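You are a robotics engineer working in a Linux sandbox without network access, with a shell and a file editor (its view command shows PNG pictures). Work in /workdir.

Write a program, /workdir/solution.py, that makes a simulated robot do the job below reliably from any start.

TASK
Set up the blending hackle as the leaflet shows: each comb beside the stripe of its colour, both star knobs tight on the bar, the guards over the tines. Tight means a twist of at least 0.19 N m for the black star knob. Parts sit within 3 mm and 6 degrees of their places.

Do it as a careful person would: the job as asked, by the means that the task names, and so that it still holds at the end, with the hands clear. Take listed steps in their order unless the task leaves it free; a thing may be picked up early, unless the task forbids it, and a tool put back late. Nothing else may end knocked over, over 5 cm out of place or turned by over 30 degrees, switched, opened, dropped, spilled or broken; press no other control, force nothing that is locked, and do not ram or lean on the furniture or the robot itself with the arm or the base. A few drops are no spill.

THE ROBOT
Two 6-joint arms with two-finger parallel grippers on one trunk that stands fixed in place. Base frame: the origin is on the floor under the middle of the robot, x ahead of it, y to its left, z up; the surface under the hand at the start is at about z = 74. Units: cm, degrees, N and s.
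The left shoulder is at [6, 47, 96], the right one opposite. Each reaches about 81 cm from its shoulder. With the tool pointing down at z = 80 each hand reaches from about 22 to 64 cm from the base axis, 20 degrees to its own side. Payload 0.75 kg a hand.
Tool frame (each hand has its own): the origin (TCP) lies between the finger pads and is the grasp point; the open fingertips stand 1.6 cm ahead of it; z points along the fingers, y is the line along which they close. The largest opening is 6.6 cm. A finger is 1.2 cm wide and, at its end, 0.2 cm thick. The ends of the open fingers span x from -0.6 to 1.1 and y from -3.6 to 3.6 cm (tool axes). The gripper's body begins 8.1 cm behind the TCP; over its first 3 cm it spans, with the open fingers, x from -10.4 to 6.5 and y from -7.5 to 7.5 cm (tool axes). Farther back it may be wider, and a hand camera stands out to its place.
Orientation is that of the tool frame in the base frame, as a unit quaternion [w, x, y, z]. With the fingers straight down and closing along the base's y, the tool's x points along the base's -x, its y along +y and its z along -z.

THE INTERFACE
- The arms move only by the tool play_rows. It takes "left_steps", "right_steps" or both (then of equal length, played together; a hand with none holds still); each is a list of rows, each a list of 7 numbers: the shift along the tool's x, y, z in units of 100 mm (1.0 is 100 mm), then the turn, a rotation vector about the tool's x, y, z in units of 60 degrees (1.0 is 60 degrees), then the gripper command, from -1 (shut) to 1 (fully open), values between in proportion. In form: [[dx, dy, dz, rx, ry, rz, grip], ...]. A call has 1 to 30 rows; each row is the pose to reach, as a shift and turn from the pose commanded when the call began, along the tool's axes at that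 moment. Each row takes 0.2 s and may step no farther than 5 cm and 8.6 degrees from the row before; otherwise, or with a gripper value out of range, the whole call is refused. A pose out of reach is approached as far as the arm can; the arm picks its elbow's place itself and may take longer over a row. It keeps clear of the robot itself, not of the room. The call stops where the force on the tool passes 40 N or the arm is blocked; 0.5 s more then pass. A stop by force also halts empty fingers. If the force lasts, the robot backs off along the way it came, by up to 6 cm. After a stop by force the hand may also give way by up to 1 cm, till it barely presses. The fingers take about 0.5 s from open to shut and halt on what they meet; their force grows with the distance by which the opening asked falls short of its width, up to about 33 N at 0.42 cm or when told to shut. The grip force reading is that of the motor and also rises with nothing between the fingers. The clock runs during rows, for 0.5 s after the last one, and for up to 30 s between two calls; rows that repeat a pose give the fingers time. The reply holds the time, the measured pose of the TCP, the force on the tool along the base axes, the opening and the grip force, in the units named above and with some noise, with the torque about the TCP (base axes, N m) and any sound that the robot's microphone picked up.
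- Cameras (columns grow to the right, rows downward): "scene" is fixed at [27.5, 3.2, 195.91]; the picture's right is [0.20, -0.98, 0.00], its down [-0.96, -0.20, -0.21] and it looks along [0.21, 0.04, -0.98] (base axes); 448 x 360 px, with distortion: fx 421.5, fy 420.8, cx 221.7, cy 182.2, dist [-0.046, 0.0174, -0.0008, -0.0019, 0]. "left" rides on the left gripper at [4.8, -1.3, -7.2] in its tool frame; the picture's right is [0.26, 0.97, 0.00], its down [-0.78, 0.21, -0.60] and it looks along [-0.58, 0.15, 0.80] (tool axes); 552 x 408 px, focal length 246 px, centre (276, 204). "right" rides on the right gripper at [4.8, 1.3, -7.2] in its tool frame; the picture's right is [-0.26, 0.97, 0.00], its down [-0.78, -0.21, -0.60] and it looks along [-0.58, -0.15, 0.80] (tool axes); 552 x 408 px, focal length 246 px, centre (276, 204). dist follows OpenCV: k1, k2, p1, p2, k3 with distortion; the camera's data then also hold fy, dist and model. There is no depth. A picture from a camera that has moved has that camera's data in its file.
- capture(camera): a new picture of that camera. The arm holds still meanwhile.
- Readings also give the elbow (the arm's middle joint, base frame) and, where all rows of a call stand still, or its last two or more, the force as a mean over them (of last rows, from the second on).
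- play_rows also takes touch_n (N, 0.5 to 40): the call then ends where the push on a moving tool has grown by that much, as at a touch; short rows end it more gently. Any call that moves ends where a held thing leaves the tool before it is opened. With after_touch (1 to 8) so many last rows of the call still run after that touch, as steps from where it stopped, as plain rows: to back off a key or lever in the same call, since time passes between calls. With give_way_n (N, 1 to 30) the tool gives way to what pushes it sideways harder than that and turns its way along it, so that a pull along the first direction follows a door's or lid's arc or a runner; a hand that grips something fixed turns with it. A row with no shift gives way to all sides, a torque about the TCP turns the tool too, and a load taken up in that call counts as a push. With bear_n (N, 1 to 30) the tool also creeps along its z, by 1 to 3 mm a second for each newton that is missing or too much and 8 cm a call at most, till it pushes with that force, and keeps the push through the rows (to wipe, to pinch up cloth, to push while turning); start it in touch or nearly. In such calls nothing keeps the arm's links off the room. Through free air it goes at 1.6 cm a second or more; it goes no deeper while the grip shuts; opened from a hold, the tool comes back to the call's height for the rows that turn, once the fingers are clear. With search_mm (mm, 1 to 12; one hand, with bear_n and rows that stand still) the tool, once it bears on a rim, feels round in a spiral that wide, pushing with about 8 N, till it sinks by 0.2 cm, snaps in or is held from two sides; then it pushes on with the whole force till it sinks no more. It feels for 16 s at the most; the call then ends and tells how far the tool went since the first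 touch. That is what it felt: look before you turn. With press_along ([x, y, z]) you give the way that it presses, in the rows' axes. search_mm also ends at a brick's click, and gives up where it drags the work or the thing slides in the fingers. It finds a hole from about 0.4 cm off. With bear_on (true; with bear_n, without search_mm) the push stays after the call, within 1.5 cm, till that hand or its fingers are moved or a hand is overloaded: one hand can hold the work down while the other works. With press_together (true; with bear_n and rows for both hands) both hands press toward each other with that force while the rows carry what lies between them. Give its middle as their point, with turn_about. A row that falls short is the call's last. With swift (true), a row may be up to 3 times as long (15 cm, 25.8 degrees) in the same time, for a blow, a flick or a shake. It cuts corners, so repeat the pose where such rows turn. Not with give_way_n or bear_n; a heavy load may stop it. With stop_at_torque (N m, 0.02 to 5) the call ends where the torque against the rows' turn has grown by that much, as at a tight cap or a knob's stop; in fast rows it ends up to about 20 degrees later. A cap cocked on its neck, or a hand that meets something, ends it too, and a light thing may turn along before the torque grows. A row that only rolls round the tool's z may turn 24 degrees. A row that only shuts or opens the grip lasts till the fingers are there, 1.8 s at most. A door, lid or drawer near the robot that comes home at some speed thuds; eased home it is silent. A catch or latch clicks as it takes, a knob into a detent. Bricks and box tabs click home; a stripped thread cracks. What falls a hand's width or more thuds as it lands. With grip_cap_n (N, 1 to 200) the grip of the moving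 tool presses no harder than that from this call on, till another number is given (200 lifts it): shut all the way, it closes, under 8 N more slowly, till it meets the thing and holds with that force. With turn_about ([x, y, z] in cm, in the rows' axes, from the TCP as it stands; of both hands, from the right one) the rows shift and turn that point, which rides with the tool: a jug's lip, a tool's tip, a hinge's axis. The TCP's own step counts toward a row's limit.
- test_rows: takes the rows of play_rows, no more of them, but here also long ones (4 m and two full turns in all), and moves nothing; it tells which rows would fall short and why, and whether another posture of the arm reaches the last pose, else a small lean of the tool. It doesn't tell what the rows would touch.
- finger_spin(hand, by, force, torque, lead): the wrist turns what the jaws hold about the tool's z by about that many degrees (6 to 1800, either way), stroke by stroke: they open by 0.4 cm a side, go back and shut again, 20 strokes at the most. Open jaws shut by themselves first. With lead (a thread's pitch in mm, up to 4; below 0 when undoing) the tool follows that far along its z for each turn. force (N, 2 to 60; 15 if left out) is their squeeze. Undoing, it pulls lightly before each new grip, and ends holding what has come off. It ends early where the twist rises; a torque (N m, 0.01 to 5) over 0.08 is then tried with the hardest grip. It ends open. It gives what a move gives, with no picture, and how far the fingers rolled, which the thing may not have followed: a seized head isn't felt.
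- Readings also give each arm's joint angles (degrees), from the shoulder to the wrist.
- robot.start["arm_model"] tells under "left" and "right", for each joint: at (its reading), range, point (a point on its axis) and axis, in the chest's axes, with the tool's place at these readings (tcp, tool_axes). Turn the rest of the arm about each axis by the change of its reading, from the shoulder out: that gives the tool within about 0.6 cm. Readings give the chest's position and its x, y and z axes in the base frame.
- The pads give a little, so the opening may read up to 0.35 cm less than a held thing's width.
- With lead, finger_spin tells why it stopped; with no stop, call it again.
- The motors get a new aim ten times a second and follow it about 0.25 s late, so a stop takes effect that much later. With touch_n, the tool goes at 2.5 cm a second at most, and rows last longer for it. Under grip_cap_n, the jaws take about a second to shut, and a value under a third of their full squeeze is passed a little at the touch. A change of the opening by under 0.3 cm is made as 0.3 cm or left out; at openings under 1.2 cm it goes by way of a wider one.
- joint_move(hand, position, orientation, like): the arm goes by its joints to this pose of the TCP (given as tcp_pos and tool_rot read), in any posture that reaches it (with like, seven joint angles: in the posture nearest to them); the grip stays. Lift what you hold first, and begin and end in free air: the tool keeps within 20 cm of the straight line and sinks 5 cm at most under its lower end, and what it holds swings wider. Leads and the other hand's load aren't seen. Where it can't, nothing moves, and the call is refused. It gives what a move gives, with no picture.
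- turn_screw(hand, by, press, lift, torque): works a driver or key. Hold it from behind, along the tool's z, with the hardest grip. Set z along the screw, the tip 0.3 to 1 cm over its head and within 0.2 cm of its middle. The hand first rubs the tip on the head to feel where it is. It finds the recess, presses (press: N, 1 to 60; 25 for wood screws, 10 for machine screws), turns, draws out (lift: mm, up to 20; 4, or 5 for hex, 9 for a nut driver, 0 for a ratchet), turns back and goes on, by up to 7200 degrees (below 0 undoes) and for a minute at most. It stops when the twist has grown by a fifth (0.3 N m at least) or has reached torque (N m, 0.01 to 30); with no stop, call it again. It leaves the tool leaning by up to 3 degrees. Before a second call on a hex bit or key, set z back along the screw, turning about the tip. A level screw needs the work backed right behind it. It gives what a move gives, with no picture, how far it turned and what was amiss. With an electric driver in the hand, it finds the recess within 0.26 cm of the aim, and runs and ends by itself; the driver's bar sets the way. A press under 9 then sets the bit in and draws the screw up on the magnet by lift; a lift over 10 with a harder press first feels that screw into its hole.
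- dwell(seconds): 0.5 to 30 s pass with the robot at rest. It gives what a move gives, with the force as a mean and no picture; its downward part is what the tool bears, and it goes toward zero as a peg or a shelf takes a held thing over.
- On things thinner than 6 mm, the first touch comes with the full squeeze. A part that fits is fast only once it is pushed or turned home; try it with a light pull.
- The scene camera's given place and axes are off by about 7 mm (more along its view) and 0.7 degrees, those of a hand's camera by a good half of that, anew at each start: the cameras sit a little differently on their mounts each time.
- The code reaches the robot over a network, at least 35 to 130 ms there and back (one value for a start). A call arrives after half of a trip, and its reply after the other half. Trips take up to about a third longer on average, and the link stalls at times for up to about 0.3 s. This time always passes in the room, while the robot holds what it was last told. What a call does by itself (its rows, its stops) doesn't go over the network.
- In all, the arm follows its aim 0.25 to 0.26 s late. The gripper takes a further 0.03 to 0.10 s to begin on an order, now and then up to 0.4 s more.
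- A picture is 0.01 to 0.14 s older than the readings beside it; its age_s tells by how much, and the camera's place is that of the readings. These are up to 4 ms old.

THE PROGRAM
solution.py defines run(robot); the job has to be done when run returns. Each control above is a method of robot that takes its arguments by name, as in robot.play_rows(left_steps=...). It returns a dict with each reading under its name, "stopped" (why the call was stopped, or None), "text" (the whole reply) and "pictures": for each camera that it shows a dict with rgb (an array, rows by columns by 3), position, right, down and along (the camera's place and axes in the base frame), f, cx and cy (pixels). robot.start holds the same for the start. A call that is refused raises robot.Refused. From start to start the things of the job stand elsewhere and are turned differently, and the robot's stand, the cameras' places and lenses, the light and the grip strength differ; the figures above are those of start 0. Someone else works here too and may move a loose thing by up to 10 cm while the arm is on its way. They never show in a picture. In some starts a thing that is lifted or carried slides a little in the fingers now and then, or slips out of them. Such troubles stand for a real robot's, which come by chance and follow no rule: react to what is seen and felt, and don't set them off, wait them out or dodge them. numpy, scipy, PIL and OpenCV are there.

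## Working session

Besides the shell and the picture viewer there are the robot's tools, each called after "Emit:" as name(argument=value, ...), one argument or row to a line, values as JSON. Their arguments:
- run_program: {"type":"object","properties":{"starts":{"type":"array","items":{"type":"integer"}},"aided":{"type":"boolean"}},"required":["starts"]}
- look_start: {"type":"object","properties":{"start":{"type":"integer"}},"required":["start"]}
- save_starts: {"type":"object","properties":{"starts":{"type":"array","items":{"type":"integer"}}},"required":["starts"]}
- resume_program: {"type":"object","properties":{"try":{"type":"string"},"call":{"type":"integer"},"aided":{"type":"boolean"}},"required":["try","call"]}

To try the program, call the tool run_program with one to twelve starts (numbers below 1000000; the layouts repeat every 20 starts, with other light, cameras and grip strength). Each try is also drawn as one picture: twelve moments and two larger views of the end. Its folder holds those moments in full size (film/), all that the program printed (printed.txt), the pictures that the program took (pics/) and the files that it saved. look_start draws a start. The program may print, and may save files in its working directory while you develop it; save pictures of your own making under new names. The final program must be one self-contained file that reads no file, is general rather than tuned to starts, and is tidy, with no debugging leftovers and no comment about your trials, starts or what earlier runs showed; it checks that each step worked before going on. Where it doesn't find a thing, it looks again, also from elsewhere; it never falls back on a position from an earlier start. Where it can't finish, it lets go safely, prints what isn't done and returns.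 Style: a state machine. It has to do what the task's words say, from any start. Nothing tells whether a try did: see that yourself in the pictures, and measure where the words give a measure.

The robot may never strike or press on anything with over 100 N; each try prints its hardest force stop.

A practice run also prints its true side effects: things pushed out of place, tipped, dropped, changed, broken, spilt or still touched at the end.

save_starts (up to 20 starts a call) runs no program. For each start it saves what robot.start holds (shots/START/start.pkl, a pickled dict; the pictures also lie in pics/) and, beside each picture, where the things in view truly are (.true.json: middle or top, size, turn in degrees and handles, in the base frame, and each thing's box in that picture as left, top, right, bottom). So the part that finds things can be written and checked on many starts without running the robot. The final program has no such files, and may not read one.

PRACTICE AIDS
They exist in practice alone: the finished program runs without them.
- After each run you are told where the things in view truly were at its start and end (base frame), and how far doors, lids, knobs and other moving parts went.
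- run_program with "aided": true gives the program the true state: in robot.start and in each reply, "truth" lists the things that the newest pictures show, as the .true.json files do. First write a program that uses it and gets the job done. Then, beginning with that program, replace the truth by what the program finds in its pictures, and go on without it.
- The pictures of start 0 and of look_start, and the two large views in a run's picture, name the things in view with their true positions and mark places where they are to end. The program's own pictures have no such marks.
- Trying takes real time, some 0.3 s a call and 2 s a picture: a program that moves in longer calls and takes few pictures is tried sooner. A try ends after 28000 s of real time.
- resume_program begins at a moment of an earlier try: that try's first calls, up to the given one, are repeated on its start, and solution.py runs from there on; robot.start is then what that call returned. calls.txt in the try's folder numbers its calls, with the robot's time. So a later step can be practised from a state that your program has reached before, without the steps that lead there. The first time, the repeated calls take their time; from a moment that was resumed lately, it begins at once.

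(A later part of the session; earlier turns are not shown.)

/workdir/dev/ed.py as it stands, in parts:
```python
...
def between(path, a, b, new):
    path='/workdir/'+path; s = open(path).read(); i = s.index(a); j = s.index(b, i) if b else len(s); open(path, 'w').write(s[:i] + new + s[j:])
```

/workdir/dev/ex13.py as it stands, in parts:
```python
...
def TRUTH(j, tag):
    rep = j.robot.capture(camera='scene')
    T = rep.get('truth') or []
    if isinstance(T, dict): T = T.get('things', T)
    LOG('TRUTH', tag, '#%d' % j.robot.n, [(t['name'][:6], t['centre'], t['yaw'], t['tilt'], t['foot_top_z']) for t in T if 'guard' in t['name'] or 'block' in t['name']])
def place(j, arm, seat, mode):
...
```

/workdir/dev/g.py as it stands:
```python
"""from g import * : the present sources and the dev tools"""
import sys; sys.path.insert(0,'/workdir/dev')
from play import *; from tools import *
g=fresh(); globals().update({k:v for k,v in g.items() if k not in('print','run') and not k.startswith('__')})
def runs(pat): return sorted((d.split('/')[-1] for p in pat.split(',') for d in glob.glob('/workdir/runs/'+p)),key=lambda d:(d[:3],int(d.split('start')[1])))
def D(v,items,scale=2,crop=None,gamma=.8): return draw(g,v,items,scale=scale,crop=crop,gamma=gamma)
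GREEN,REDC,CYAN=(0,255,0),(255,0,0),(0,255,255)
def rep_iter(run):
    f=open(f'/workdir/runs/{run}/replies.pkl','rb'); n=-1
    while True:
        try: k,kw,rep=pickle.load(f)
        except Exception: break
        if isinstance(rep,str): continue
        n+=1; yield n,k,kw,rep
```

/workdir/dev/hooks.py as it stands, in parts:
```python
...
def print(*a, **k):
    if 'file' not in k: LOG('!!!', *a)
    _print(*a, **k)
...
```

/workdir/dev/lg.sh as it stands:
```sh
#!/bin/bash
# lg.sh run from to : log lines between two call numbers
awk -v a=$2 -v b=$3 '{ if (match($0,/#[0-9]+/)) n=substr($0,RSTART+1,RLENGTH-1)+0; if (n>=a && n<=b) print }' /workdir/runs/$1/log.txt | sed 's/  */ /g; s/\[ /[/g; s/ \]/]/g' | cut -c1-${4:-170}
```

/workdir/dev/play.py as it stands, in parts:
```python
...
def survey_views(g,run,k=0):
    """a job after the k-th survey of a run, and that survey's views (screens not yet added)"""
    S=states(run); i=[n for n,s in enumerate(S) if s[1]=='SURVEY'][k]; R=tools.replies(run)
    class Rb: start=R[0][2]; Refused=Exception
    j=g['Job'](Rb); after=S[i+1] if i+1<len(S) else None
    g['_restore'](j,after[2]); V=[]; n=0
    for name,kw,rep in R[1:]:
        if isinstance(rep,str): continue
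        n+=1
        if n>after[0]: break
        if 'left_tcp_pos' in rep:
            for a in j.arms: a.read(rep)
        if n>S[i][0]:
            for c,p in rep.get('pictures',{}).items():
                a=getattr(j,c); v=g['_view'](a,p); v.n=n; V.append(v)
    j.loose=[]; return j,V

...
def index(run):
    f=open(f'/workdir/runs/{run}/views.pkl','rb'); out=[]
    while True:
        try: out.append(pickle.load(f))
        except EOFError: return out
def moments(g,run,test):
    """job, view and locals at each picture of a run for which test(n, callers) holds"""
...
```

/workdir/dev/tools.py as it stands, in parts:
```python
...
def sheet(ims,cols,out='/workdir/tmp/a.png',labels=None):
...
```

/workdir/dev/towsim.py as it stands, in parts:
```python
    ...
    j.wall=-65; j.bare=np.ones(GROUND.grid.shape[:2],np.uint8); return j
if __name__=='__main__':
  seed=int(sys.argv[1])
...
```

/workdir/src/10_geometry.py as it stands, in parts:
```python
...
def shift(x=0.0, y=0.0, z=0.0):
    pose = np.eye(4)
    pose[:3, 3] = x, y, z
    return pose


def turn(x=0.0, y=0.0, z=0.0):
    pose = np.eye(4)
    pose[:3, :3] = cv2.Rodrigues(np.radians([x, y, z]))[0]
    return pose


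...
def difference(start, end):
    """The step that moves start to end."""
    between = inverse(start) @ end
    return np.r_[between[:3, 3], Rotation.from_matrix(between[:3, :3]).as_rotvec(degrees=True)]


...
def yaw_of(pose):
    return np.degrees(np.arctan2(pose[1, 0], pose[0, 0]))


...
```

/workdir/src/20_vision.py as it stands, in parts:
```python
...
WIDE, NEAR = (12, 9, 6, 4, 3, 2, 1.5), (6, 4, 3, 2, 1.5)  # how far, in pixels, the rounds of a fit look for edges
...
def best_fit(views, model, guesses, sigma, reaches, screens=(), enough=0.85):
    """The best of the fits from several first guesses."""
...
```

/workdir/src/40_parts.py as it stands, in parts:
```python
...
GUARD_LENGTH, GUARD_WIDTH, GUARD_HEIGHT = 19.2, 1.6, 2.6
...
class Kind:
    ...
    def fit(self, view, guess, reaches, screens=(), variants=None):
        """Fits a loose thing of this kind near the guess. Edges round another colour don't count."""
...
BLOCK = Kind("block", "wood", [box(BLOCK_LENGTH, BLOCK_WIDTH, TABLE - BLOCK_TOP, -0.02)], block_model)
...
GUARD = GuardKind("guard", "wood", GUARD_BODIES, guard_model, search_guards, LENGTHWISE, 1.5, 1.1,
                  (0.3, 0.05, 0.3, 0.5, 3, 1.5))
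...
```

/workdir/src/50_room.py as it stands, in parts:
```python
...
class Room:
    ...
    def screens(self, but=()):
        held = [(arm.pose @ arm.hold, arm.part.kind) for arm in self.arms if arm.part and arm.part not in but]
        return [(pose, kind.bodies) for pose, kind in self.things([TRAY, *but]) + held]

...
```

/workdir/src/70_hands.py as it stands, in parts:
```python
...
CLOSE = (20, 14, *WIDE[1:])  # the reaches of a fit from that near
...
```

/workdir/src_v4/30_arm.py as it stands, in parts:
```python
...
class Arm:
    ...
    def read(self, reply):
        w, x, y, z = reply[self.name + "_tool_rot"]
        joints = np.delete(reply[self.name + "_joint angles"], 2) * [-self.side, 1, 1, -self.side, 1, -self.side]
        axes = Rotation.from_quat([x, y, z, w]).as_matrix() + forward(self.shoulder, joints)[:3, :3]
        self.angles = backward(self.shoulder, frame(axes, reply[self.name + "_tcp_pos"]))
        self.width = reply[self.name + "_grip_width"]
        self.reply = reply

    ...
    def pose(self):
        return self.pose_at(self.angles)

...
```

```bash
cd /workdir && cat > tmp/gx.py <<'E'
import re,sys,numpy as np
np.set_printoptions(linewidth=200,suppress=True,precision=2)
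L=open(f'/workdir/runs/{sys.argv[1]}/log.txt').read().split('\n')
fits=[];miss=''
for l in L:
    if l.startswith('  aim'): miss=l.split('MISS')[1]
    if l.startswith('TROUBLE'): print(l)
    if l.startswith('FIT'):
        p=l.split(); v=np.array(l[l.index('[')+1:-1].split(),float); fits.append('%s/%s x%.2f y%.2f r%.1f w%.1f'%(p[3],p[4],v[0],v[1],v[3],v[5]))
    if l.startswith('TRUTH'):
        p=l.split(); T=eval(l[l.index('['):]); k=int(p[1]); b=[t for t in T if t[0]=='hackle'][0]
        G=[t for t in T if t[0]!='hackle' and t[1][2]>82 and (t[1][0]>b[1][0])==(k%2==0)]
        a=np.radians(-101.5); R=np.array([[np.cos(a),np.sin(a)],[-np.sin(a),np.cos(a)]])
        s=' '.join('%s z%.1f yaw%.0f TILT %d'%(R@(np.array(t[1][:2])-[36.55,-1.1]),t[1][2],t[2],t[3]) for t in G)
        if p[3]=='held': print(k,p[2],miss,s,end=' -> ')
        else: print(s,'|',' | '.join(fits)); fits=[]
E
python tmp/gx.py 027_start112
```

```text
0 A  [ 0.19  0.2  -0.02] [-0.23  1.64] z85.0 yaw80 TILT 0 -> [-0.25  1.73] z85.0 yaw79 TILT 2 | 203/209 x-0.18 y0.14 r-1.6 w1.1 | 177/180 x-0.25 y0.11 r-0.8 w0.8 | 137/140 x-0.17 y0.14 r-1.0 w0.8
1 A  [ 0.21  0.03 -0.03] [-0.06 -1.7 ] z85.0 yaw80 TILT 0 -> [-0.04 -1.79] z85.0 yaw79 TILT 3 | 193/208 x0.05 y0.08 r-3.6 w0.8 | 176/176 x0.02 y0.09 r-3.9 w0.5 | 141/142 x0.02 y0.07 r-3.4 w0.6
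2 B  [-0.03 -0.04  0.06] [0.08 1.6 ] z85.0 yaw79 TILT 1 -> [0.06 1.7 ] z85.0 yaw78 TILT 2 | 202/208 x0.06 y0.04 r2.3 w-0.1 | 129/141 x0.04 y0.00 r0.7 w-0.2 | 120/120 x0.02 y0.02 r2.7 w-0.4
3 B  [ 0.03 -0.    0.1 ] [-0.06 -1.7 ] z85.0 yaw78 TILT 0 -> [-0.06 -1.7 ] z85.0 yaw78 TILT 1 | 197/208 x0.02 y-0.09 r0.1 w-0.0 | 174/174 x-0.09 y-0.06 r-0.3 w-0.1 | 134/140 x-0.03 y-0.09 r0.0 w-0.1
4 C  [ 0.17 -0.01 -0.1 ] [-0.02  1.58] z85.0 yaw81 TILT 0 -> [-0.03  1.68] z85.0 yaw79 TILT 3 | 206/209 x-0.01 y0.13 r-2.4 w1.1 | 131/136 x-0.05 y0.11 r-2.9 w0.9 | 124/125 x0.02 y0.09 r-1.9 w0.8
5 C  [ 0.35 -0.17  0.03] [ 0.11 -1.56] z85.0 yaw81 TILT 0 -> [ 0.05 -1.77] z85.0 yaw79 TILT 6 | 192/208 x-0.09 y0.14 r-6.6 w0.6 | 178/180 x-0.01 y0.13 r-6.8 w0.3 | 140/143 x-0.11 y0.13 r-6.3 w0.5
TROUBLE 6 the block is not where it was
7 D  [ 0.04  0.02 -0.02] [ 0.03 -1.68] z85.0 yaw79 TILT 1 -> [ 0.03 -1.68] z85.0 yaw79 TILT 0 | 191/208 x-0.00 y-0.05 r-0.8 w0.7 | 173/175 x-0.07 y-0.01 r-1.1 w0.4 | 140/144 x-0.02 y-0.04 r-0.8 w0.6
TROUBLE 8 the fingers did not get the guard
9 E  [ 0.22 -0.05 -0.02] [ 0.03 -1.68] z85.1 yaw80 TILT 0 -> [ 0.05 -1.77] z85.0 yaw79 TILT 3 | 197/208 x-0.01 y0.06 r-3.7 w0.9 | 175/175 x-0.04 y0.07 r-3.9 w0.7 | 140/143 x-0.02 y0.06 r-3.6 w0.7
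TROUBLE 10 the fingers did not get the guard
11 F  [ 0.47 -0.17  0.01] [ 0.09 -1.46] z85.0 yaw81 TILT 0 -> [ 0.05 -1.77] z85.0 yaw79 TILT 8 | 183/208 x-0.10 y0.18 r-8.1 w0.6 | 177/180 x-0.11 y0.19 r-8.3 w0.4 | 140/142 x-0.11 y0.18 r-7.9 w0.5
TROUBLE 12 the fingers did not get the guard
13 A  [ 0.26 -0.   -0.02] [-0.06 -1.7 ] z85.0 yaw80 TILT 0 -> [-0.06 -1.7 ] z85.0 yaw79 TILT 2 | 197/208 x0.04 y0.04 r-3.0 w1.0 | 176/177 x0.02 y0.05 r-3.2 w0.8 | 140/142 x0.01 y0.04 r-2.8 w0.9
TROUBLE 14 the fingers did not get the guard
15 B  [-0.1   0.01 -0.04] [ 0.05 -1.77] z85.0 yaw79 TILT 0 -> [ 0.05 -1.77] z85.0 yaw79 TILT 8 | 198/206 x-0.03 y0.17 r-8.0 w0.3 | 171/174 x-0.12 y0.19 r-8.0 w0.1 | 138/142 x-0.05 y0.17 r-7.8 w0.2
TROUBLE 16 the fingers did not get the guard
17 C  [ 0.41 -0.22 -0.06] [ 0.21 -1.54] z85.0 yaw81 TILT 0 -> [ 0.15 -1.75] z85.0 yaw79 TILT 5 | 197/207 x-0.22 y0.10 r-5.2 w0.8 | 178/181 x-0.10 y0.09 r-5.6 w0.5 | 139/140 x-0.19 y0.10 r-5.1 w0.6
TROUBLE 18 the fingers did not get the guard
19 D  [-0.01 -0.03  0.27] [ 0.05 -1.77] z85.2 yaw79 TILT 0 -> [ 0.05 -1.77] z85.0 yaw79 TILT 2 | 192/208 x-0.03 y0.03 r-3.1 w0.3 | 170/173 x-0.10 y0.05 r-3.2 w0.1 | 135/140 x-0.06 y0.03 r-2.9 w0.2
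TROUBLE 20 the fingers did not get the guard
21 E  [ 0.27 -0.02  0.33] [ 0.03 -1.68] z85.4 yaw80 TILT 2 -> [-0.04 -1.79] z85.0 yaw79 TILT 5 | 193/207 x0.01 y0.08 r-5.1 w0.6 | 173/176 x-0.05 y0.10 r-5.3 w0.4 | 140/142 x-0.03 y0.09 r-5.0 w0.5
TROUBLE 22 the guard is not where it was
23 F  [ 0.42 -0.14  0.  ] [ 0.11 -1.56] z85.0 yaw81 TILT 0 -> [ 0.03 -1.68] z85.0 yaw79 TILT 5 | 198/207 x-0.09 y0.05 r-5.2 w1.2 | 175/177 x-0.05 y0.06 r-5.3 w0.8 | 139/142 x-0.08 y0.05 r-5.1 w1.0
TROUBLE 24 the guard is not where it was
25 A  [0.2  0.04 0.01] [-0.06 -1.7 ] z85.0 yaw80 TILT 0 -> [-0.06 -1.7 ] z85.0 yaw79 TILT 2 | 194/208 x0.04 y0.03 r-2.8 w1.1 | 173/176 x0.03 y0.06 r-3.1 w0.8 | 142/143 x0.06 y0.04 r-2.7 w0.8
TROUBLE 26 the guard is not where it was
27 B  [-0.09  0.13 -0.02] [-0.14 -1.81] z85.0 yaw78 TILT 1 -> [-0.04 -1.79] z85.0 yaw79 TILT 9 | 188/207 x0.05 y0.22 r-9.2 w0.4 | 172/174 x-0.03 y0.25 r-9.0 w0.2 | 135/142 x0.03 y0.22 r-8.8 w0.3
TROUBLE 28 the guard is not where it was
29 C  [ 0.51 -0.08 -0.05] [ 0.02 -1.58] z85.0 yaw81 TILT 1 -> [ 0.05 -1.77] z85.0 yaw79 TILT 5 | 188/207 x-0.02 y0.10 r-5.7 w0.5 | 178/182 x0.01 y0.10 r-6.1 w0.3 | 138/141 x-0.06 y0.10 r-5.5 w0.4
TROUBLE 30 the guard is not where it was
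31 D  [0.   0.01 0.18] [-0.06 -1.7 ] z85.1 yaw78 TILT 0 -> [-0.06 -1.7 ] z85.0 yaw78 TILT 0 | 197/208 x0.02 y-0.05 r-0.7 w-0.1 | 172/173 x-0.11 y-0.02 r-0.9 w-0.2 | 139/144 x-0.01 y-0.04 r-0.8 w-0.1
TROUBLE 32 the guard is not where it was
33 E  [ 0.29 -0.05  0.48] [ 0.02 -1.58] z85.5 yaw80 TILT 0 -> [-0.06 -1.7 ] z85.0 yaw79 TILT 3 | 193/208 x0.02 y0.04 r-3.7 w0.8 | 176/177 x-0.05 y0.07 r-3.9 w0.5 | 141/143 x-0.03 y0.05 r-3.5 w0.6
TROUBLE 34 the guard is not where it was
35 F  [ 0.44 -0.01  0.02] [-0.08 -1.6 ] z85.0 yaw81 TILT 0 -> [-0.06 -1.7 ] z85.0 yaw80 TILT 4 | 197/207 x0.01 y0.02 r-4.7 w1.4 | 177/179 x-0.01 y0.05 r-5.0 w1.1 | 139/141 x0.03 y0.03 r-4.6 w1.1
```

```bash
cd /workdir && awk '/TRUTH 5 C free/{p=1} p{print} /TROUBLE 6/{exit}' runs/027_start112/log.txt | sed 's/  */ /g; s/\[ /[/g; s/ \]/]/g' | cut -c1-200; awk '/TRUTH 7 D free/{p=1} p{print} /TROUBLE 8/{exit}' runs/027_start112/log.txt | sed 's/  */ /g; s/\[ /[/g; s/ \]/]/g' | cut -c1-300
```

```text
TRUTH 5 C free #868 [('hackle', [36.5, -1.1, 76.8], -102.0, 0, [74.0, 79.7]), ('tine g', [34.8, -0.8, 85.0], 79.0, 6, [83.6, 86.4]), ('tine g', [38.2, -1.4, 85.0], 79.0, 1, [83.7, 86.3])]
 #869 t1462 r rows 8 tip [36.16 -7.46 89.58] miss [-0.07 0.22 -0.03] lean 12 w 4.0 F [8.1, 9.9, -1.6] 
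 sight #870r share 0.92 n 137 guard [37.77 -0.78 85.87] yaw -100 tilt 1 off [-0.63 0.15 -0.43 -0.42 1.1 0.96]
 #871 grip r 2.9 -> 2.91 0.1
 #872 t1465 r rows 7 tip [36.84 -6.04 84.88] miss [0.07 0.13 0.22] lean 13 w 2.91 F [0.7, 0.9, 3.7] 
 #873 grip r 0.0 -> 1.51 32.9
 #874 t1468 r rows 5 tip [36.59 -6.17 87.36] miss [-0.19 -0.17 -0.5] lean 13 w 1.51 F [0.8, 0.3, -5.9] 
 see_held #875r share 0.89 n 118 guard moved [0. 0. 0. 0. 0. 0.]
 #876 t1470 r rows 4 tip [36.68 -6.24 89.04] miss [0.16 -0.2 0.05] lean 13 w 1.51 F [6.7, 6.0, -3.3] 
 see_held #877r share 0.94 n 122 guard moved [-0.01 0. -0.04 -0. 0.13 0.01]
 see_block #877r share 0.31 n 36 NONE
 aim #877r MISS None
TROUBLE 6 the block is not where it was
TRUTH 7 D free #914 [('hackle', [36.5, -1.1, 76.8], -102.0, 0, [74.0, 79.7]), ('tine g', [34.9, -0.8, 85.0], 79.0, 0, [83.7, 86.3]), ('tine g', [38.3, -1.5, 85.0], 79.0, 11, [83.5, 86.4])]
 #915 t1512 r rows 9 tip [36.29 -7.72 93.69] miss [-0.13 0.15 -0.01] lean 12 w 4.0 F [8.1, 9.9, 0.9] 
 sight #916r share 0.65 n 97 guard [38.03 -0.36 90.5] yaw -101 tilt 1 off [-1.25 0.08 0.11 1.46 1.18 0.25]
 #917 grip r 2.9 -> 2.91 0.1
 #918 t1516 r rows 7 tip [36.91 -5.72 89.57] miss [-0.06 0.02 0.28] lean 13 w 2.91 F [2.2, 2.4, 3.9] 
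 #919 grip r 0.0 -> 0.0 25.3
TROUBLE 8 the fingers did not get the guard
```

```bash
cd /workdir && cat > tmp/v.py <<'E'
import sys; sys.path.insert(0,'/workdir/dev')
from g import *
import play, tools, zlib
def mom(run,off,ns):
    want={n-off:n for n in ns}; P={}
    for n,k,kw,rep in rep_iter(run):
        if n==0: st=rep
        if n in want: P[want[n]]=rep
    for n,hand,chain,loc,z in index(run):
        if n in P:
            class Rb: start=st; Refused=Exception
            j=g['Job'](Rb); parts=g['_restore'](j,pickle.loads(zlib.decompress(z))); a=getattr(j,hand)
            v=g['_view'](a,P[n]['pictures'][hand]); v.n=n; v.chain=chain
            yield j,v,loc
if __name__=='__main__':
    ims=[]
    for j,v,loc in mom('027_start112',696,[870,877]):
        a=j.right; it=[(j.block,block_model,GREEN,j.screens([BLOCK]))]
        if a.part: it.append((a.pose@a.hold,guard_model,REDC))
        ims.append(D(v,it,1.5))
    sheet(ims,2)
E
python tmp/v.py
```

```text
(no output)
```

View /workdir/tmp/a.png

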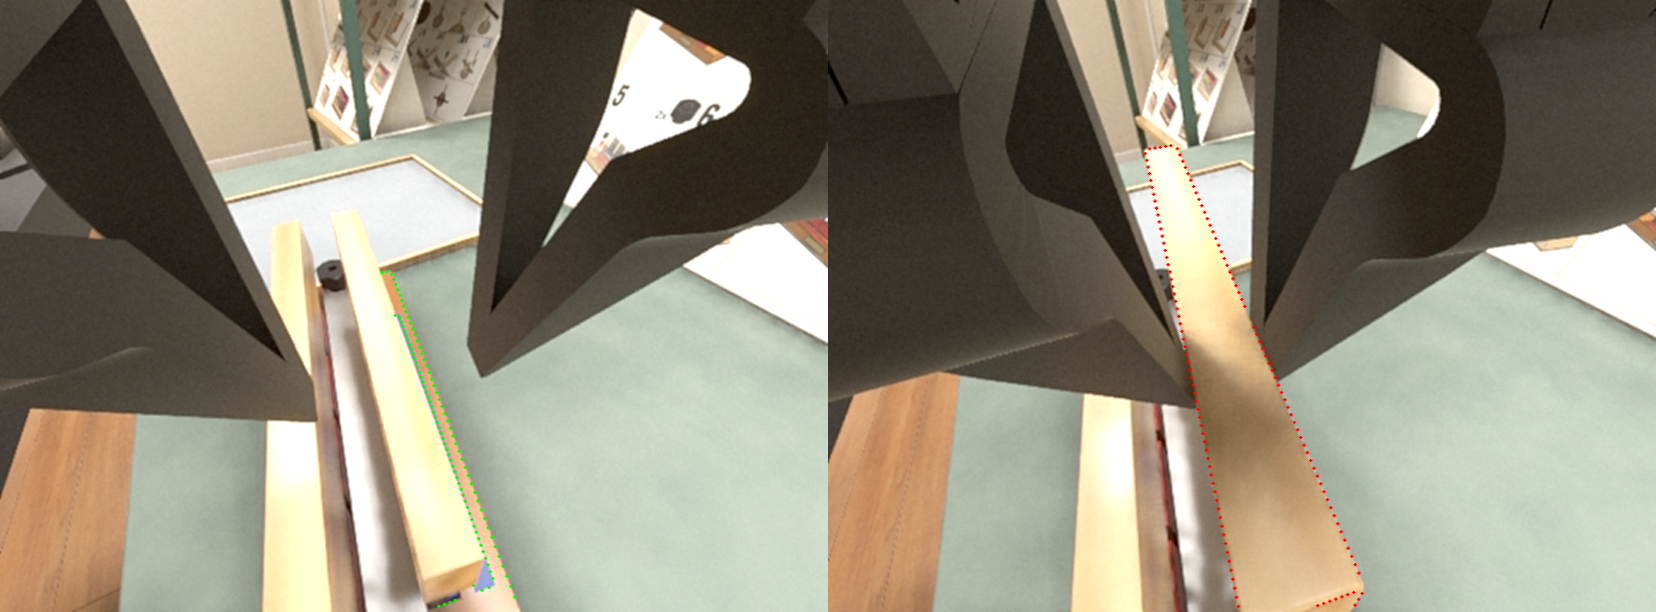

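```bash
cd /workdir && cat > tmp/w.py <<'E'
import sys; sys.path.insert(0,'/workdir/dev')
from g import *
last=None
for n,k,kw,rep in rep_iter('027_start112'):
    if kw.get('camera')=='scene' :
        if last is None: print([(t['name'][:12],t['tilt'],t['foot_top_z']) for t in rep['truth']])
        last=rep
print([(t['name'][:12],t['tilt'],t['foot_top_z']) for t in last['truth']])
for run in runs('025_start115,025_start102,025_start114,025_start100'):
    for j,v,loc in moments(g,run,lambda n,ch:'seated' in ch):
        pass
    break
E
python tmp/w.py; grep -n -A60 "=== INSPECT" runs/025_start115/log.txt | grep -E "CONFIRM|===" | head -30 | sed 's/  */ /g' | cut -c1-150
```

```text
[('hackle block', 0, [74.0, 79.7]), ('fine blue co', 0, [76.4, 85.6]), ('fine blue co', 0, [76.4, 85.6]), ('fine blue co', 0, [76.4, 85.6]), ('fine blue co', 1, [76.4, 85.6]), ('coarse red c', 0, [76.4, 85.6]), ('coarse red c', 0, [76.4, 85.6]), ('coarse red c', 0, [76.4, 85.6]), ('coarse red c', 0, [76.4, 85.6]), ('clamp bar', 0, [77.6, 78.8]), ('tine guard', 0, [75.3, 77.9]), ('tine guard', 0, [83.7, 86.4]), ('black star k', 0, [78.8, 80.6]), ('black star k', 0, [78.8, 80.6]), ('hackle bar t', 0, [74.0, 75.3]), ('hackle comb ', 0, [74.0, 75.3])]
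[('hackle block', 0, [74.0, 79.7]), ('fine blue co', 0, [76.4, 85.6]), ('fine blue co', 0, [76.4, 85.6]), ('fine blue co', 0, [76.4, 85.6]), ('fine blue co', 0, [76.4, 85.6]), ('coarse red c', 0, [76.4, 85.6]), ('coarse red c', 0, [76.4, 85.6]), ('coarse red c', 0, [76.4, 85.6]), ('coarse red c', 1, [76.4, 85.6]), ('clamp bar', 0, [77.6, 78.8]), ('tine guard', 4, [83.6, 86.4]), ('tine guard', 11, [83.5, 86.4]), ('black star k', 0, [78.8, 80.6]), ('black star k', 0, [78.8, 80.6]), ('hackle comb ', 0, [74.0, 75.3])]
1231:=== INSPECT #807 t1389 real 2184
1235- seated #810l share 0.88 n 35 CONFIRM blue comb True denials 0 views 1 [ 0.01 0. 0.01 0.01 -0.05 -0.02]
1239- seated #813r share 0.97 n 31 CONFIRM blue comb True denials 0 views 2 [ 0. -0.01 0.01 -0.03 -0.01 0.04]
1240- seated #813r share 0.93 n 27 CONFIRM blue comb True denials 0 views 2 [ 0. -0.01 0. -0.04 0.01 0.04]
1241- seated #813r share 0.96 n 24 CONFIRM blue comb True denials 0 views 2 [ 0.01 0.01 0.01 0.01 -0.03 0.1 ]
1245- seated #816l share 0.82 n 46 CONFIRM red comb True denials 0 views 3 [ 0.03 -0. 0. -0.01 -0.08 -0.02]
1246- seated #816l share 0.72 n 29 CONFIRM red comb True denials 0 views 3 [ 0.03 0. 0.01 -0. -0.09 0.01]
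1250- seated #819r share 0.92 n 48 CONFIRM red comb True denials 0 views 4 [ 0.01 0.03 0. 0.08 -0.03 0.01]
1251- seated #819r share 1.00 n 54 CONFIRM red comb True denials 0 views 4 [ 0.02 0.02 0. 0.06 -0.07 0.02]
1252- seated #810l share 0.90 n 37 CONFIRM bar True denials 0 views 4 [-0. 0.01 0.01 0.02 0.03 -0.36]
1257- seated #819r share 1.00 n 46 CONFIRM knob True denials 0 views 4 [ 0.01 -0.03 0.05 -0.03 -0.08 9.69]
1260- seated #813r share 0.89 n 31 CONFIRM knob True denials 0 views 4 [ -0.01 0.02 0.05 -0.13 -0.03 -26.59]
1261- seated #819r share 0.00 n 38 CONFIRM guard False denials 4 views 4 [-0.18 -0.22 -0.01 10.04 0.03 -0.22]
1262- seated #810l share 0.85 n 39 CONFIRM guard True denials 0 views 4 [ 0.06 -0.13 -0. 1.88 -0.09 0.29]
1263-=== SURVEY #819 t1420 real 2213
```

```bash
cd /workdir && cat > tmp/w.py <<'E'
import sys; sys.path.insert(0,'/workdir/dev'); sys.path.insert(0,'/workdir/tmp')
from g import *
from v import mom
ns=[n for n,h,ch,loc,z in index('027_start112') if 'sight' in ch][:12]
ims=[]
for j,v,loc in mom('027_start112',696,ns):
    part=min(j.loose,key=lambda p:np.linalg.norm(p.pose[:3,3]-j.right.tips)); sc=j.screens([part])
    F=[GUARD.fit(v,part.pose,r,sc) for r in (CLOSE,WIDE,NEAR)]
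    print(v.n,part.pose[:3,3],*['%d/%d %s'%(f.count,f.expected,difference(part.pose,f.pose)) for f in F])
    if v.n==870: ims=[D(v,[(f.pose,guard_model,GREEN,sc)],2.5,(270,130,160,260)) for f in F]
sheet(ims,3)
E
python tmp/w.py
```

```text
698 [ 43.72 -41.62  77.72] 150/150 [-0.04 -0.01  0.05 -0.25  0.11 -0.02] 150/150 [-0.04 -0.01  0.05 -0.25  0.1  -0.02] 150/150 [-0.04 -0.01  0.05 -0.25  0.1  -0.02]
729 [ 46.77 -31.08  77.76] 147/150 [-0.03 -0.01  0.11 -0.13 -0.17 -0.16] 149/150 [-0.03 -0.01  0.09 -0.06 -0.25 -0.15] 149/150 [-0.03 -0.01  0.09 -0.06 -0.26 -0.15]
755 [37.52 -1.36 86.3 ] 141/149 [ 0.2   0.11 -0.16  0.99  2.26  1.02] 136/149 [-0.84  0.13 -0.4   0.49  0.69  0.91] 131/151 [-0.16  0.06  0.06 -2.   -0.1   0.77]
784 [34.17 -0.68 86.3 ] 145/147 [ 0.07  0.06  0.03 -0.42  0.07  0.43] 145/147 [ 0.06  0.06  0.03 -0.35  0.06  0.43] 145/147 [ 0.06  0.07  0.03 -0.35  0.06  0.43]
815 [37.52 -1.38 86.3 ] 147/148 [ 0.04 -0.01  0.03  1.11 -0.08 -0.42] 148/148 [ 0.04 -0.01  0.04  1.07 -0.14 -0.42] 148/148 [ 0.04 -0.01  0.03  1.08 -0.14 -0.42]
843 [34.16 -0.7  86.3 ] 142/153 [-0.02 -0.06  0.14  0.73  0.64 -0.52] 142/153 [-0.02 -0.06  0.14  0.72  0.65 -0.52] 143/153 [-0.02 -0.06  0.14  0.69  0.64 -0.51]
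870 [37.5  -1.37 86.3 ] 137/149 [-0.63  0.15 -0.43 -0.42  1.1   0.96] 129/137 [ 0.51  0.08  0.08 -0.15  1.43  0.99] 137/149 [-0.63  0.15 -0.43 -0.41  1.09  0.96]
881 [37.69 -1.56 90.39] 108/198 [ 0.24 -0.33  0.15 -0.66  0.41  0.31] 106/198 [ 0.24 -0.33  0.15 -0.65  0.4   0.3 ] 106/198 [ 0.24 -0.34  0.16 -0.62  0.39  0.3 ]
916 [37.69 -1.56 90.39] 97/149 [-1.25  0.08  0.11  1.46  1.18  0.25] 105/146 [0.18 0.11 0.04 1.26 2.02 0.29] 99/130 [ 0.8   0.13 -0.14  0.77  1.28  0.26]
921 [34.17 -0.7  86.3 ] 147/149 [ 0.02 -0.04  0.02  0.87  0.13  0.36] 147/149 [ 0.02 -0.04  0.03  0.89  0.11  0.36] 147/149 [ 0.02 -0.04  0.02  0.87  0.11  0.35]
964 [38.03 -0.36 90.5 ] 83/135 [-0.31 -0.41 -0.74  2.07  4.54  0.47] 99/150 [-0.17 -0.04  0.09  0.73  0.19  0.06] 80/107 [ 2.2   0.01 -0.25 -0.06  0.21  0.07]
969 [34.17 -0.7  86.3 ] 145/148 [ 0.02  0.06 -0.02 -0.94  0.11  0.77] 145/148 [ 0.02  0.06 -0.01 -0.91  0.11  0.77] 145/148 [ 0.02  0.06 -0.02 -0.84  0.11  0.77]
```

```bash
cd /workdir && python - <<'E'
import sys; sys.path.insert(0,'dev')
from ed import *
between('src/40_parts.py','        guesses = [place @ shift(z=-GUARD_HEIGHT) @ turn(x=roll)','class CombKind',
'''        guesses = [place @ shift(z=-1.7) @ turn(x=roll) @ shift(z=1.7) for roll in (0, 6, -6)]
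        fit = best_fit([view], self.model, guesses, [0.3, 0.2, 0.05, 5, 0.3, 0.7], NEAR, screens, 0.95)
        fit.share *= fit.share > 0.8
        return fit


''')
E
sed -n '/^class GuardKind/,/^class CombKind/p' src/40_parts.py; cat dev/ed.py; awk '/=== GUARD/{p=1} p' runs/025_start11[1-4]/log.txt | grep -B1 "  aim" | grep see_block | awk '{print $6}' | sort -n | uniq -c | head -8
```

```text
class GuardKind(Kind):
    def fit_seated(self, view, place, screens):
        """Its slot has play, so it may sit shifted or rolled. Its long edges are easily mistaken for others."""
        guesses = [place @ shift(z=-1.7) @ turn(x=roll) @ shift(z=1.7) for roll in (0, 6, -6)]
        fit = best_fit([view], self.model, guesses, [0.3, 0.2, 0.05, 5, 0.3, 0.7], NEAR, screens, 0.95)
        fit.share *= fit.share > 0.8
        return fit


class CombKind(Kind):
def sub(path, a, b, count=1):
    path='/workdir/'+path; s = open(path).read(); assert a in s, (path, a); open(path, 'w').write(s.replace(a, b, count))
def between(path, a, b, new):
    path='/workdir/'+path; s = open(path).read(); i = s.index(a); j = s.index(b, i) if b else len(s); open(path, 'w').write(s[:i] + new + s[j:])
      1 20
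      2 21
      1 35
      1 40
      1 48
      1 59
      1 62
      1 63
```

```bash
cd /workdir && dev/lg.sh 025_start115 290 312 200 | tail -32; grep -c "" runs/025_start100/log.txt; awk '/=== TIGHTEN/{p=1} p' runs/025_start100/log.txt | grep -E "KNOB|===|!!!|STOP" | sed 's/  */ /g; s/fit_seated//; s/share [0-9.]* n [0-9]* KNOB//' | cut -c1-60 | tr '\n' ' ' | cut -c1-3500
```

```text
 aim #290l MISS [0.04 0.13 1.56]
 #291 t456 l rows 2 tip [32.38 1.73 84.5] miss [-0.11 0.07 -0.12] lean 6 w 0.14 F [-6.5, 9.8, 0.6] 
 see_held #292l share 0.95 n 71 red comb moved [0.01 0.01 -0.04 0.05 0.07 -0.1]
 see_block #292l share 0.99 n 137 [36.53 -3.88 77.6] yaw -68 tilt 0 surprise 0 resid [-0.01 0.02 -0.06 0.19 0.11 0.06]
 aim #292l MISS [-0.1 0.05 1.36]
 #293 t458 l rows 5 tip [32.46 1.58 83.16] miss [-0.03 -0.13 0.21] lean 6 w 0.14 F [-1.5, 2.4, 5.9] push [0.83 -1.26 -2.36] twist 0.06
 lower LOWER red comb attempt 0 [-0. -0.13 0.01]
 #294 grip l 1.6 -> 1.54 0.1
 #295 t461 l rows 5 tip [32.43 1.56 86.22] miss [-0.02 0.05 -0.19] lean 6 w 1.54 F [1.1, -1.6, -5.5] 
 #296 t463 l rows 5 tip [31.18 4.34 88.13] miss [-0.13 -0.2 0.11] lean 10 w 6.61 F [5.8, -8.6, -2.8] 
 see_block #297l share 1.00 n 331 [36.52 -3.88 77.6] yaw -68 tilt 0 surprise 0 resid [0.01 -0.01 -0.03 0.11 -0.2 -0.05]
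 seated #297l share 1.00 n 70 CONFIRM red comb True denials 0 views 1 [-0.01 -0. 0.02 0. 0.05 0.1]
=== CHOOSE #297 t463 real 604
=== BAR #297 t463 real 604
 #298 t466 l rows 14 tip [29.1 34.92 106.05] miss [0.1 -0.08 0.05] lean 10 w 6.61 F [5.0, -3.5, 0.9] 
 #299 t469 r rows 12 tip [38.31 -28.64 79.34] miss [-0.01 0.05 0.21] lean 16 w 3.99 F [1.3, 1.1, 3.7] 
 sight #300r share 0.98 n 84 bar [39.66 -28.65 76.19] yaw 15 tilt 1 off [0.07 -0.3 0.63 0.8 -0.1 0.61]
 #301 grip r 3.7 -> 3.71 0.0
 #302 t472 r rows 6 tip [39.7 -28.54 75.6] miss [0.04 0.09 0.16] lean 16 w 3.71 F [1.5, 0.4, 3.9] 
 #303 grip r 0.0 -> 2.24 32.8
 #304 t475 r rows 5 tip [39.51 -28.69 78.18] miss [-0.2 -0.13 -0.41] lean 16 w 2.24 F [0.8, 1.2, -9.7] 
 see_held #305r share 0.95 n 76 bar moved [-0.08 -0.03 0.2 0.5 0.01 -0.09]
 #306 t482 r rows 30 tip [44.81 0.26 77.4] miss [0.33 -0. 1.51] lean 17 w 2.24 F [-6.5, -9.0, 17.2] 
 see_held #307r share 1.00 n 77 bar moved [-0.01 -0.05 0.07 0.2 -0.45 -0.15]
 #308 t484 r rows 7 tip [46.25 0.8 77.6] miss [1.77 0.62 3.23] lean 18 w 2.24 F [-7.3, -11.3, 34.2] push [0.06 3.04 -17.13] twist 0.46
 #309 grip r 3.7 -> 3.64 0.0
!!! bar: something is in the right hand's way
=== RECOVER #310 t488 real 633
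=== SURVEY #310 t488 real 633
 #311 t492 r rows 20 tip [29.04 -35.1 106.69] miss [0.04 -0.1 0.69] lean 10 w 3.64 F [5.1, 3.8, 3.4] 
 #312 t494 l rows 5 tip [25.81 37.9 103.77] miss [-0.16 0.2 0.04] lean 10 w 6.61 F [3.0, -2.8, 3.4] 
 #312 t494 r rows 5 tip [25.93 -37.72 103.79] miss [-0.04 -0.02 0.06] lean 10 w 6.61 F [4.6, 2.8, 4.2] 
1332
=== TIGHTEN #411 t663 real 823   #414l KNOB 0.91 95 z 0.59   #419l KNOB 0.96 102 z 0.60   #424l KNOB 0.95 101 z 0.59   #429l KNOB 0.99 105 z 0.56   #434l KNOB 0.94 97 z 0.53   #439l KNOB 0.96 103 z 0.53   #444l KNOB 0.97 102 z 0.49   #449l KNOB 0.99 105 z 0.48   #454l KNOB 0.97 103 z 0.46   #459l KNOB 0.97 103 z 0.48   #464l KNOB 0.96 103 z 0.43   #469l KNOB 0.96 101 z 0.42   #474l KNOB 0.93 97 z 0.40   #479l KNOB 0.95 101 z 0.38   #484l KNOB 0.98 105 z 0.34   #489l KNOB 0.97 103 z 0.33   #494l KNOB 0.94 100 z 0.30   #499l KNOB 0.99 105 z 0.30   #504l KNOB 0.97 104 z 0.26   #509l KNOB 0.97 102 z 0.28   #514l KNOB 0.95 99 z 0.24   #519l KNOB 0.95 101 z 0.22   #524l KNOB 0.98 105 z 0.18   #529l KNOB 0.95 101 z 0.17   #535l KNOB 0.97 101 z 0.16   #541l KNOB 0.94 100 z 0.15   #547l KNOB 0.98 105 z 0.12   #553l KNOB 0.97 103 z 0.10   #559l KNOB 0.99 103 z 0.07   #565l KNOB 0.96 103 z 0.06   #571l KNOB 0.96 101 z 0.04 #573 STOP play_rows {'stop_at_torque': 0.3} clock: 1015.2   #576l KNOB 0.97 104 z 0.06 #579 STOP play_rows {'stop_at_torque': 0.3} clock: 1035.2 === CHOOSE #583 t1041 real 1513 === KNOB #583 t1041 real 1513 === TIGHTEN #603 t1071 real 1555   #606r KNOB 0.79 81 z 0.65   #611r KNOB 0.76 78 z 0.64   #616r KNOB 0.87 89 z 0.63   #621r KNOB 0.77 78 z 0.59   #626r KNOB 0.83 86 z 0.61   #631r KNOB 0.81 83 z 0.57   #636r KNOB 0.79 81 z 0.54   #641r KNOB 0.77 79 z 0.51   #646r KNOB 0.81 83 z 0.52   #651r KNOB 0.78 80 z 0.48   #656r KNOB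 0.79 81 z 0.47   #661r KNOB 0.78 80 z 0.41   #666r KNOB 0.78 80 z 0.42   #671r KNOB 0.76 78 z 0.39   #676r KNOB 0.75 77 z 0.38   #681r KNOB 0.76 78 z 0.34   #686r KNOB 0.76 78 z 0.36   #691r KNOB 0.78 80 z 0.32   #696r KNOB 0.78 80 z 0.30   #701r KNOB 0.76 76 z 0.25   #706r KNOB 0.76 78 z 0.25   #711r KNOB 0.78 80 z 0.25   #716r KNOB 0.77 79 z 0.21   #722r KNOB 0.76 78 z 0.16   #728r KNOB 0.73 75 z 0.20   #734r KNOB 0.76 78 z 0.15   #740r KNOB 0.79 81 z 0.16   #746r KNOB 0.79 81 z 0.09   #752r KNOB 0.75 77 z 0.09   #758r KNOB 0.80 82 z 0.07 #760 STOP play_rows {'stop_at_torque': 0.3} clock: 1409.7   #763r KNOB 0.76 78 z 0.08   #770r KNOB 0.75 76 z 0.07   #776r KNOB 0.75 77 z 0.07   #782r KNOB 0.75 77 z 0.07   #788r KNOB 0.78 80 z 0.07   #794r KNOB 0.77 79 z 0.08   #800r KNOB 0.78 79 z 0.05   #806r KNOB 0.76 77 z 0.06   #812r KNOB 0.77 78 z 0.04   #818r KNOB 0.78 80 z 0.05   #824r KNOB 0.76 78 z 0.07 #826 STOP play_rows {'stop_at_torque': 0.3} clock: 1586.6   #829r KNOB 0.76 78 z 0.06   #836r KNOB 0.75 76 z 0.09   #842r KNOB 0.78 78 z 0.07   #848r KNOB 0.76 79 z 0.08   #854r KNOB 0.76 78 z 0.07   #860r KNOB 0.75 77 z 0.07   #866r KNOB 0.75 77 z 0.08   #872r KNOB 0.75 76 z 0.07   #878r KNOB 0.75 77 z 0.11 !!! tighten: the knob is not tight yet === CHOOSE #885 t1750 real 2957 === TIGHTEN #885 t1750 real 2957   #891r KNOB 0.73 76 z 0.09   #897r KNOB 0.75 77 z 0.10 #899 STOP play_rows {'stop_at_torque': 0.3} clock: 1781.4 === CHOOSE #903 t1787 real 3020 === GUARD #903 t1787 real 3020 === CHOOSE #933 t1824 real 3069 === GUARD #933 t1824 real 3069 === CHOOSE #954 t1853 real 3107 === INSPECT #954 t1853 real 3107   #957l KNOB 0.00 0 z 0.02   #959l KNOB 1.00 12 z -0.05   #961l KNOB 0.00 0 z -0.04   #963l KNOB 1.00 16 z 0.04   #966r KNOB 0.95 55 z 0.04   #957l KNOB 0.91 20 z 0.06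   #959l KNOB 0.00 0 z -0.07   #961l KNOB 0.97 58 z 0.11 === FINISH #966 t1878 real 3129 !!! The hackle is set up. 
```

```bash
cd /workdir && dev/lg.sh 025_start100 745 803 170 | grep -v "see_block\|fit_seated" | sed 's/tip \[[^]]*\]//' | cut -c1-130 | head -70; cat > tmp/w.py <<'E'
import sys; sys.path.insert(0,'/workdir/dev')
from g import *
ims=[]
for j,v,loc in moments(g,'025_start115',lambda n,ch:n==307):
    a=j.right; ims.append(D(v,[(a.pose@a.hold,bar_model,GREEN),(j.block,block_model,REDC)],1.5))
    print(j.block[:3,3],yaw_of(j.block),(a.pose@a.hold)[:3,3],yaw_of(a.pose@a.hold),[(p.kind.name,p.pose[:3,3]) for p in j.loose],j.trays)
import cv2
ims.append(cv2.resize(cv2.imread(sorted(glob.glob('runs/025_start115/film/*'))[3])[...,::-1],(828,612)))
sheet(ims,2)
E
python tmp/w.py
```

```text
 #745 t1363 r rows 13  miss [0.02 -0.01 -0.03] lean 12 w 3.44 F [-4.8, -4.3, 0.9] 
 #747 grip r 0.0 -> 2.48 21.2
 #749 t1376 r rows 31  miss [0. -0.03 0.02] lean 12 w 2.48 F [6.0, 7.2, -8.4] push [1.3 1.4 -1.74] twist 0.04
 #750 grip r 3.4 -> 3.38 0.0
 #751 t1380 r rows 13  miss [-0.12 -0.12 0.03] lean 12 w 3.38 F [-7.7, -7.2, 0.8] 
 #753 grip r 0.0 -> 2.54 21.1
 #755 t1395 r rows 31  miss [0.04 0.05 0.02] lean 12 w 2.5 F [5.3, 6.2, -5.7] push [1.33 1.3 -2.4] twist 0.01
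 #756 grip r 3.4 -> 3.4 0.1
 #757 t1400 r rows 13  miss [0.08 0.05 -0.05] lean 12 w 3.4 F [-6.2, -6.1, 1.1] 
 #759 grip r 0.0 -> 2.52 21.0
#760 STOP play_rows {'stop_at_torque': 0.3} clock: 1409.7
 #760 t1410 r rows 31  miss [0.05 -0.05 -0.02] lean 12 w 2.48 F [-4.3, -3.6, -3.4] push [0. 0. -0.] twist 0.01
 #761 grip r 3.4 -> 3.38 0.0
 #762 t1414 r rows 11  miss [-0.13 -0.13 -0.27] lean 12 w 3.38 F [-7.0, -7.0, 0.5] 
 #764 t1415 r rows 2  miss [-0.08 0.03 -0.05] lean 12 w 3.38 F [-7.9, -6.5, 1.8] 
 #765 grip r 0.0 -> 2.52 21.0
 #767 t1427 r rows 31  miss [0.04 0.05 -0.06] lean 12 w 2.52 F [8.3, 9.3, -6.9] push [-0.53 -0.77 0.37] twist 0.05
 #768 grip r 3.4 -> 3.42 0.1
 #769 t1432 r rows 13  miss [0. -0.01 -0.1] lean 12 w 3.42 F [-3.1, -3.3, 2.4] 
 #771 grip r 0.0 -> 2.52 21.2
 #773 t1444 r rows 31  miss [0.06 -0.02 -0.09] lean 12 w 2.52 F [7.5, 7.5, -7.9] push [-0.33 -0.2 0.36] twist 0.10
 #774 grip r 3.4 -> 3.42 0.1
 #775 t1448 r rows 13  miss [-0.03 0.06 -0.07] lean 12 w 3.42 F [-7.6, -6.6, 2.0] 
 #777 grip r 0.0 -> 2.5 20.5
 #779 t1461 r rows 31  miss [0.04 -0.04 -0.04] lean 12 w 2.52 F [6.8, 6.8, -6.2] push [2.51 2.99 -3.55] twist 0.13
 #780 grip r 3.4 -> 3.42 0.0
 #781 t1465 r rows 13  miss [-0. 0. 0.06] lean 12 w 3.42 F [-5.0, -5.1, 2.4] 
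 #783 grip r 0.0 -> 2.5 20.9
 #785 t1477 r rows 31  miss [0.07 0.01 0.06] lean 12 w 2.54 F [7.2, 7.7, -5.5] push [-0.46 -0.43 -0.08] twist 0.07
 #786 grip r 3.4 -> 3.44 0.1
 #787 t1482 r rows 13  miss [0.05 -0. -0.02] lean 12 w 3.44 F [-6.9, -5.0, 1.2] 
 #789 grip r 0.0 -> 2.48 21.2
 #791 t1496 r rows 31  miss [0.07 0.03 -0.05] lean 12 w 2.54 F [7.5, 7.0, -5.3] push [0.32 0.49 -0.92] twist 0.11
 #792 grip r 3.4 -> 3.44 0.1
 #793 t1500 r rows 13  miss [0.01 0.01 0.01] lean 12 w 3.44 F [-7.4, -5.1, 1.2] 
 #795 grip r 0.0 -> 2.48 21.0
 #797 t1513 r rows 31  miss [0.03 -0.04 -0.01] lean 12 w 2.54 F [7.3, 8.3, -5.5] push [1.13 1.48 -1.64] twist 0.12
 #798 grip r 3.4 -> 3.44 0.1
 #799 t1517 r rows 13  miss [-0. -0.01 -0.02] lean 12 w 3.44 F [-6.9, -6.4, 2.1] 
 #801 grip r 0.0 -> 2.48 21.5
 #803 t1530 r rows 31  miss [0.06 0.03 0.03] lean 12 w 2.54 F [3.1, 2.8, -9.4] push [0.92 1.06 -1.88] twist 0.14
[36.52 -3.88 77.6 ] -68.18987766874612 [44.88  0.11 78.2 ] 110.77569036456596 [('guard', array([ 50.41, -40.44,  77.53])), ('guard', array([ 44.99, -35.58,  77.47])), ('knob', array([ 46.56, -48.02,  76.73])), ('knob', array([31.55, 51.65, 75.93]))] {1: array([[ 0.99,  0.16,  0.  , 42.8 ],
       [-0.16,  0.99,  0.  , 30.11],
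       [ 0.  ,  0.  ,  1.  , 75.3 ],
       [ 0.  ,  0.  ,  0.  ,  1.  ]]), -1: array([[  1.  ,  -0.02,   0.  ,  44.91],
       [  0.02,   1.  ,   0.  , -38.29],
       [  0.  ,   0.  ,   1.  ,  75.3 ],
       [  0.  ,   0.  ,   0.  ,   1.  ]])}
```

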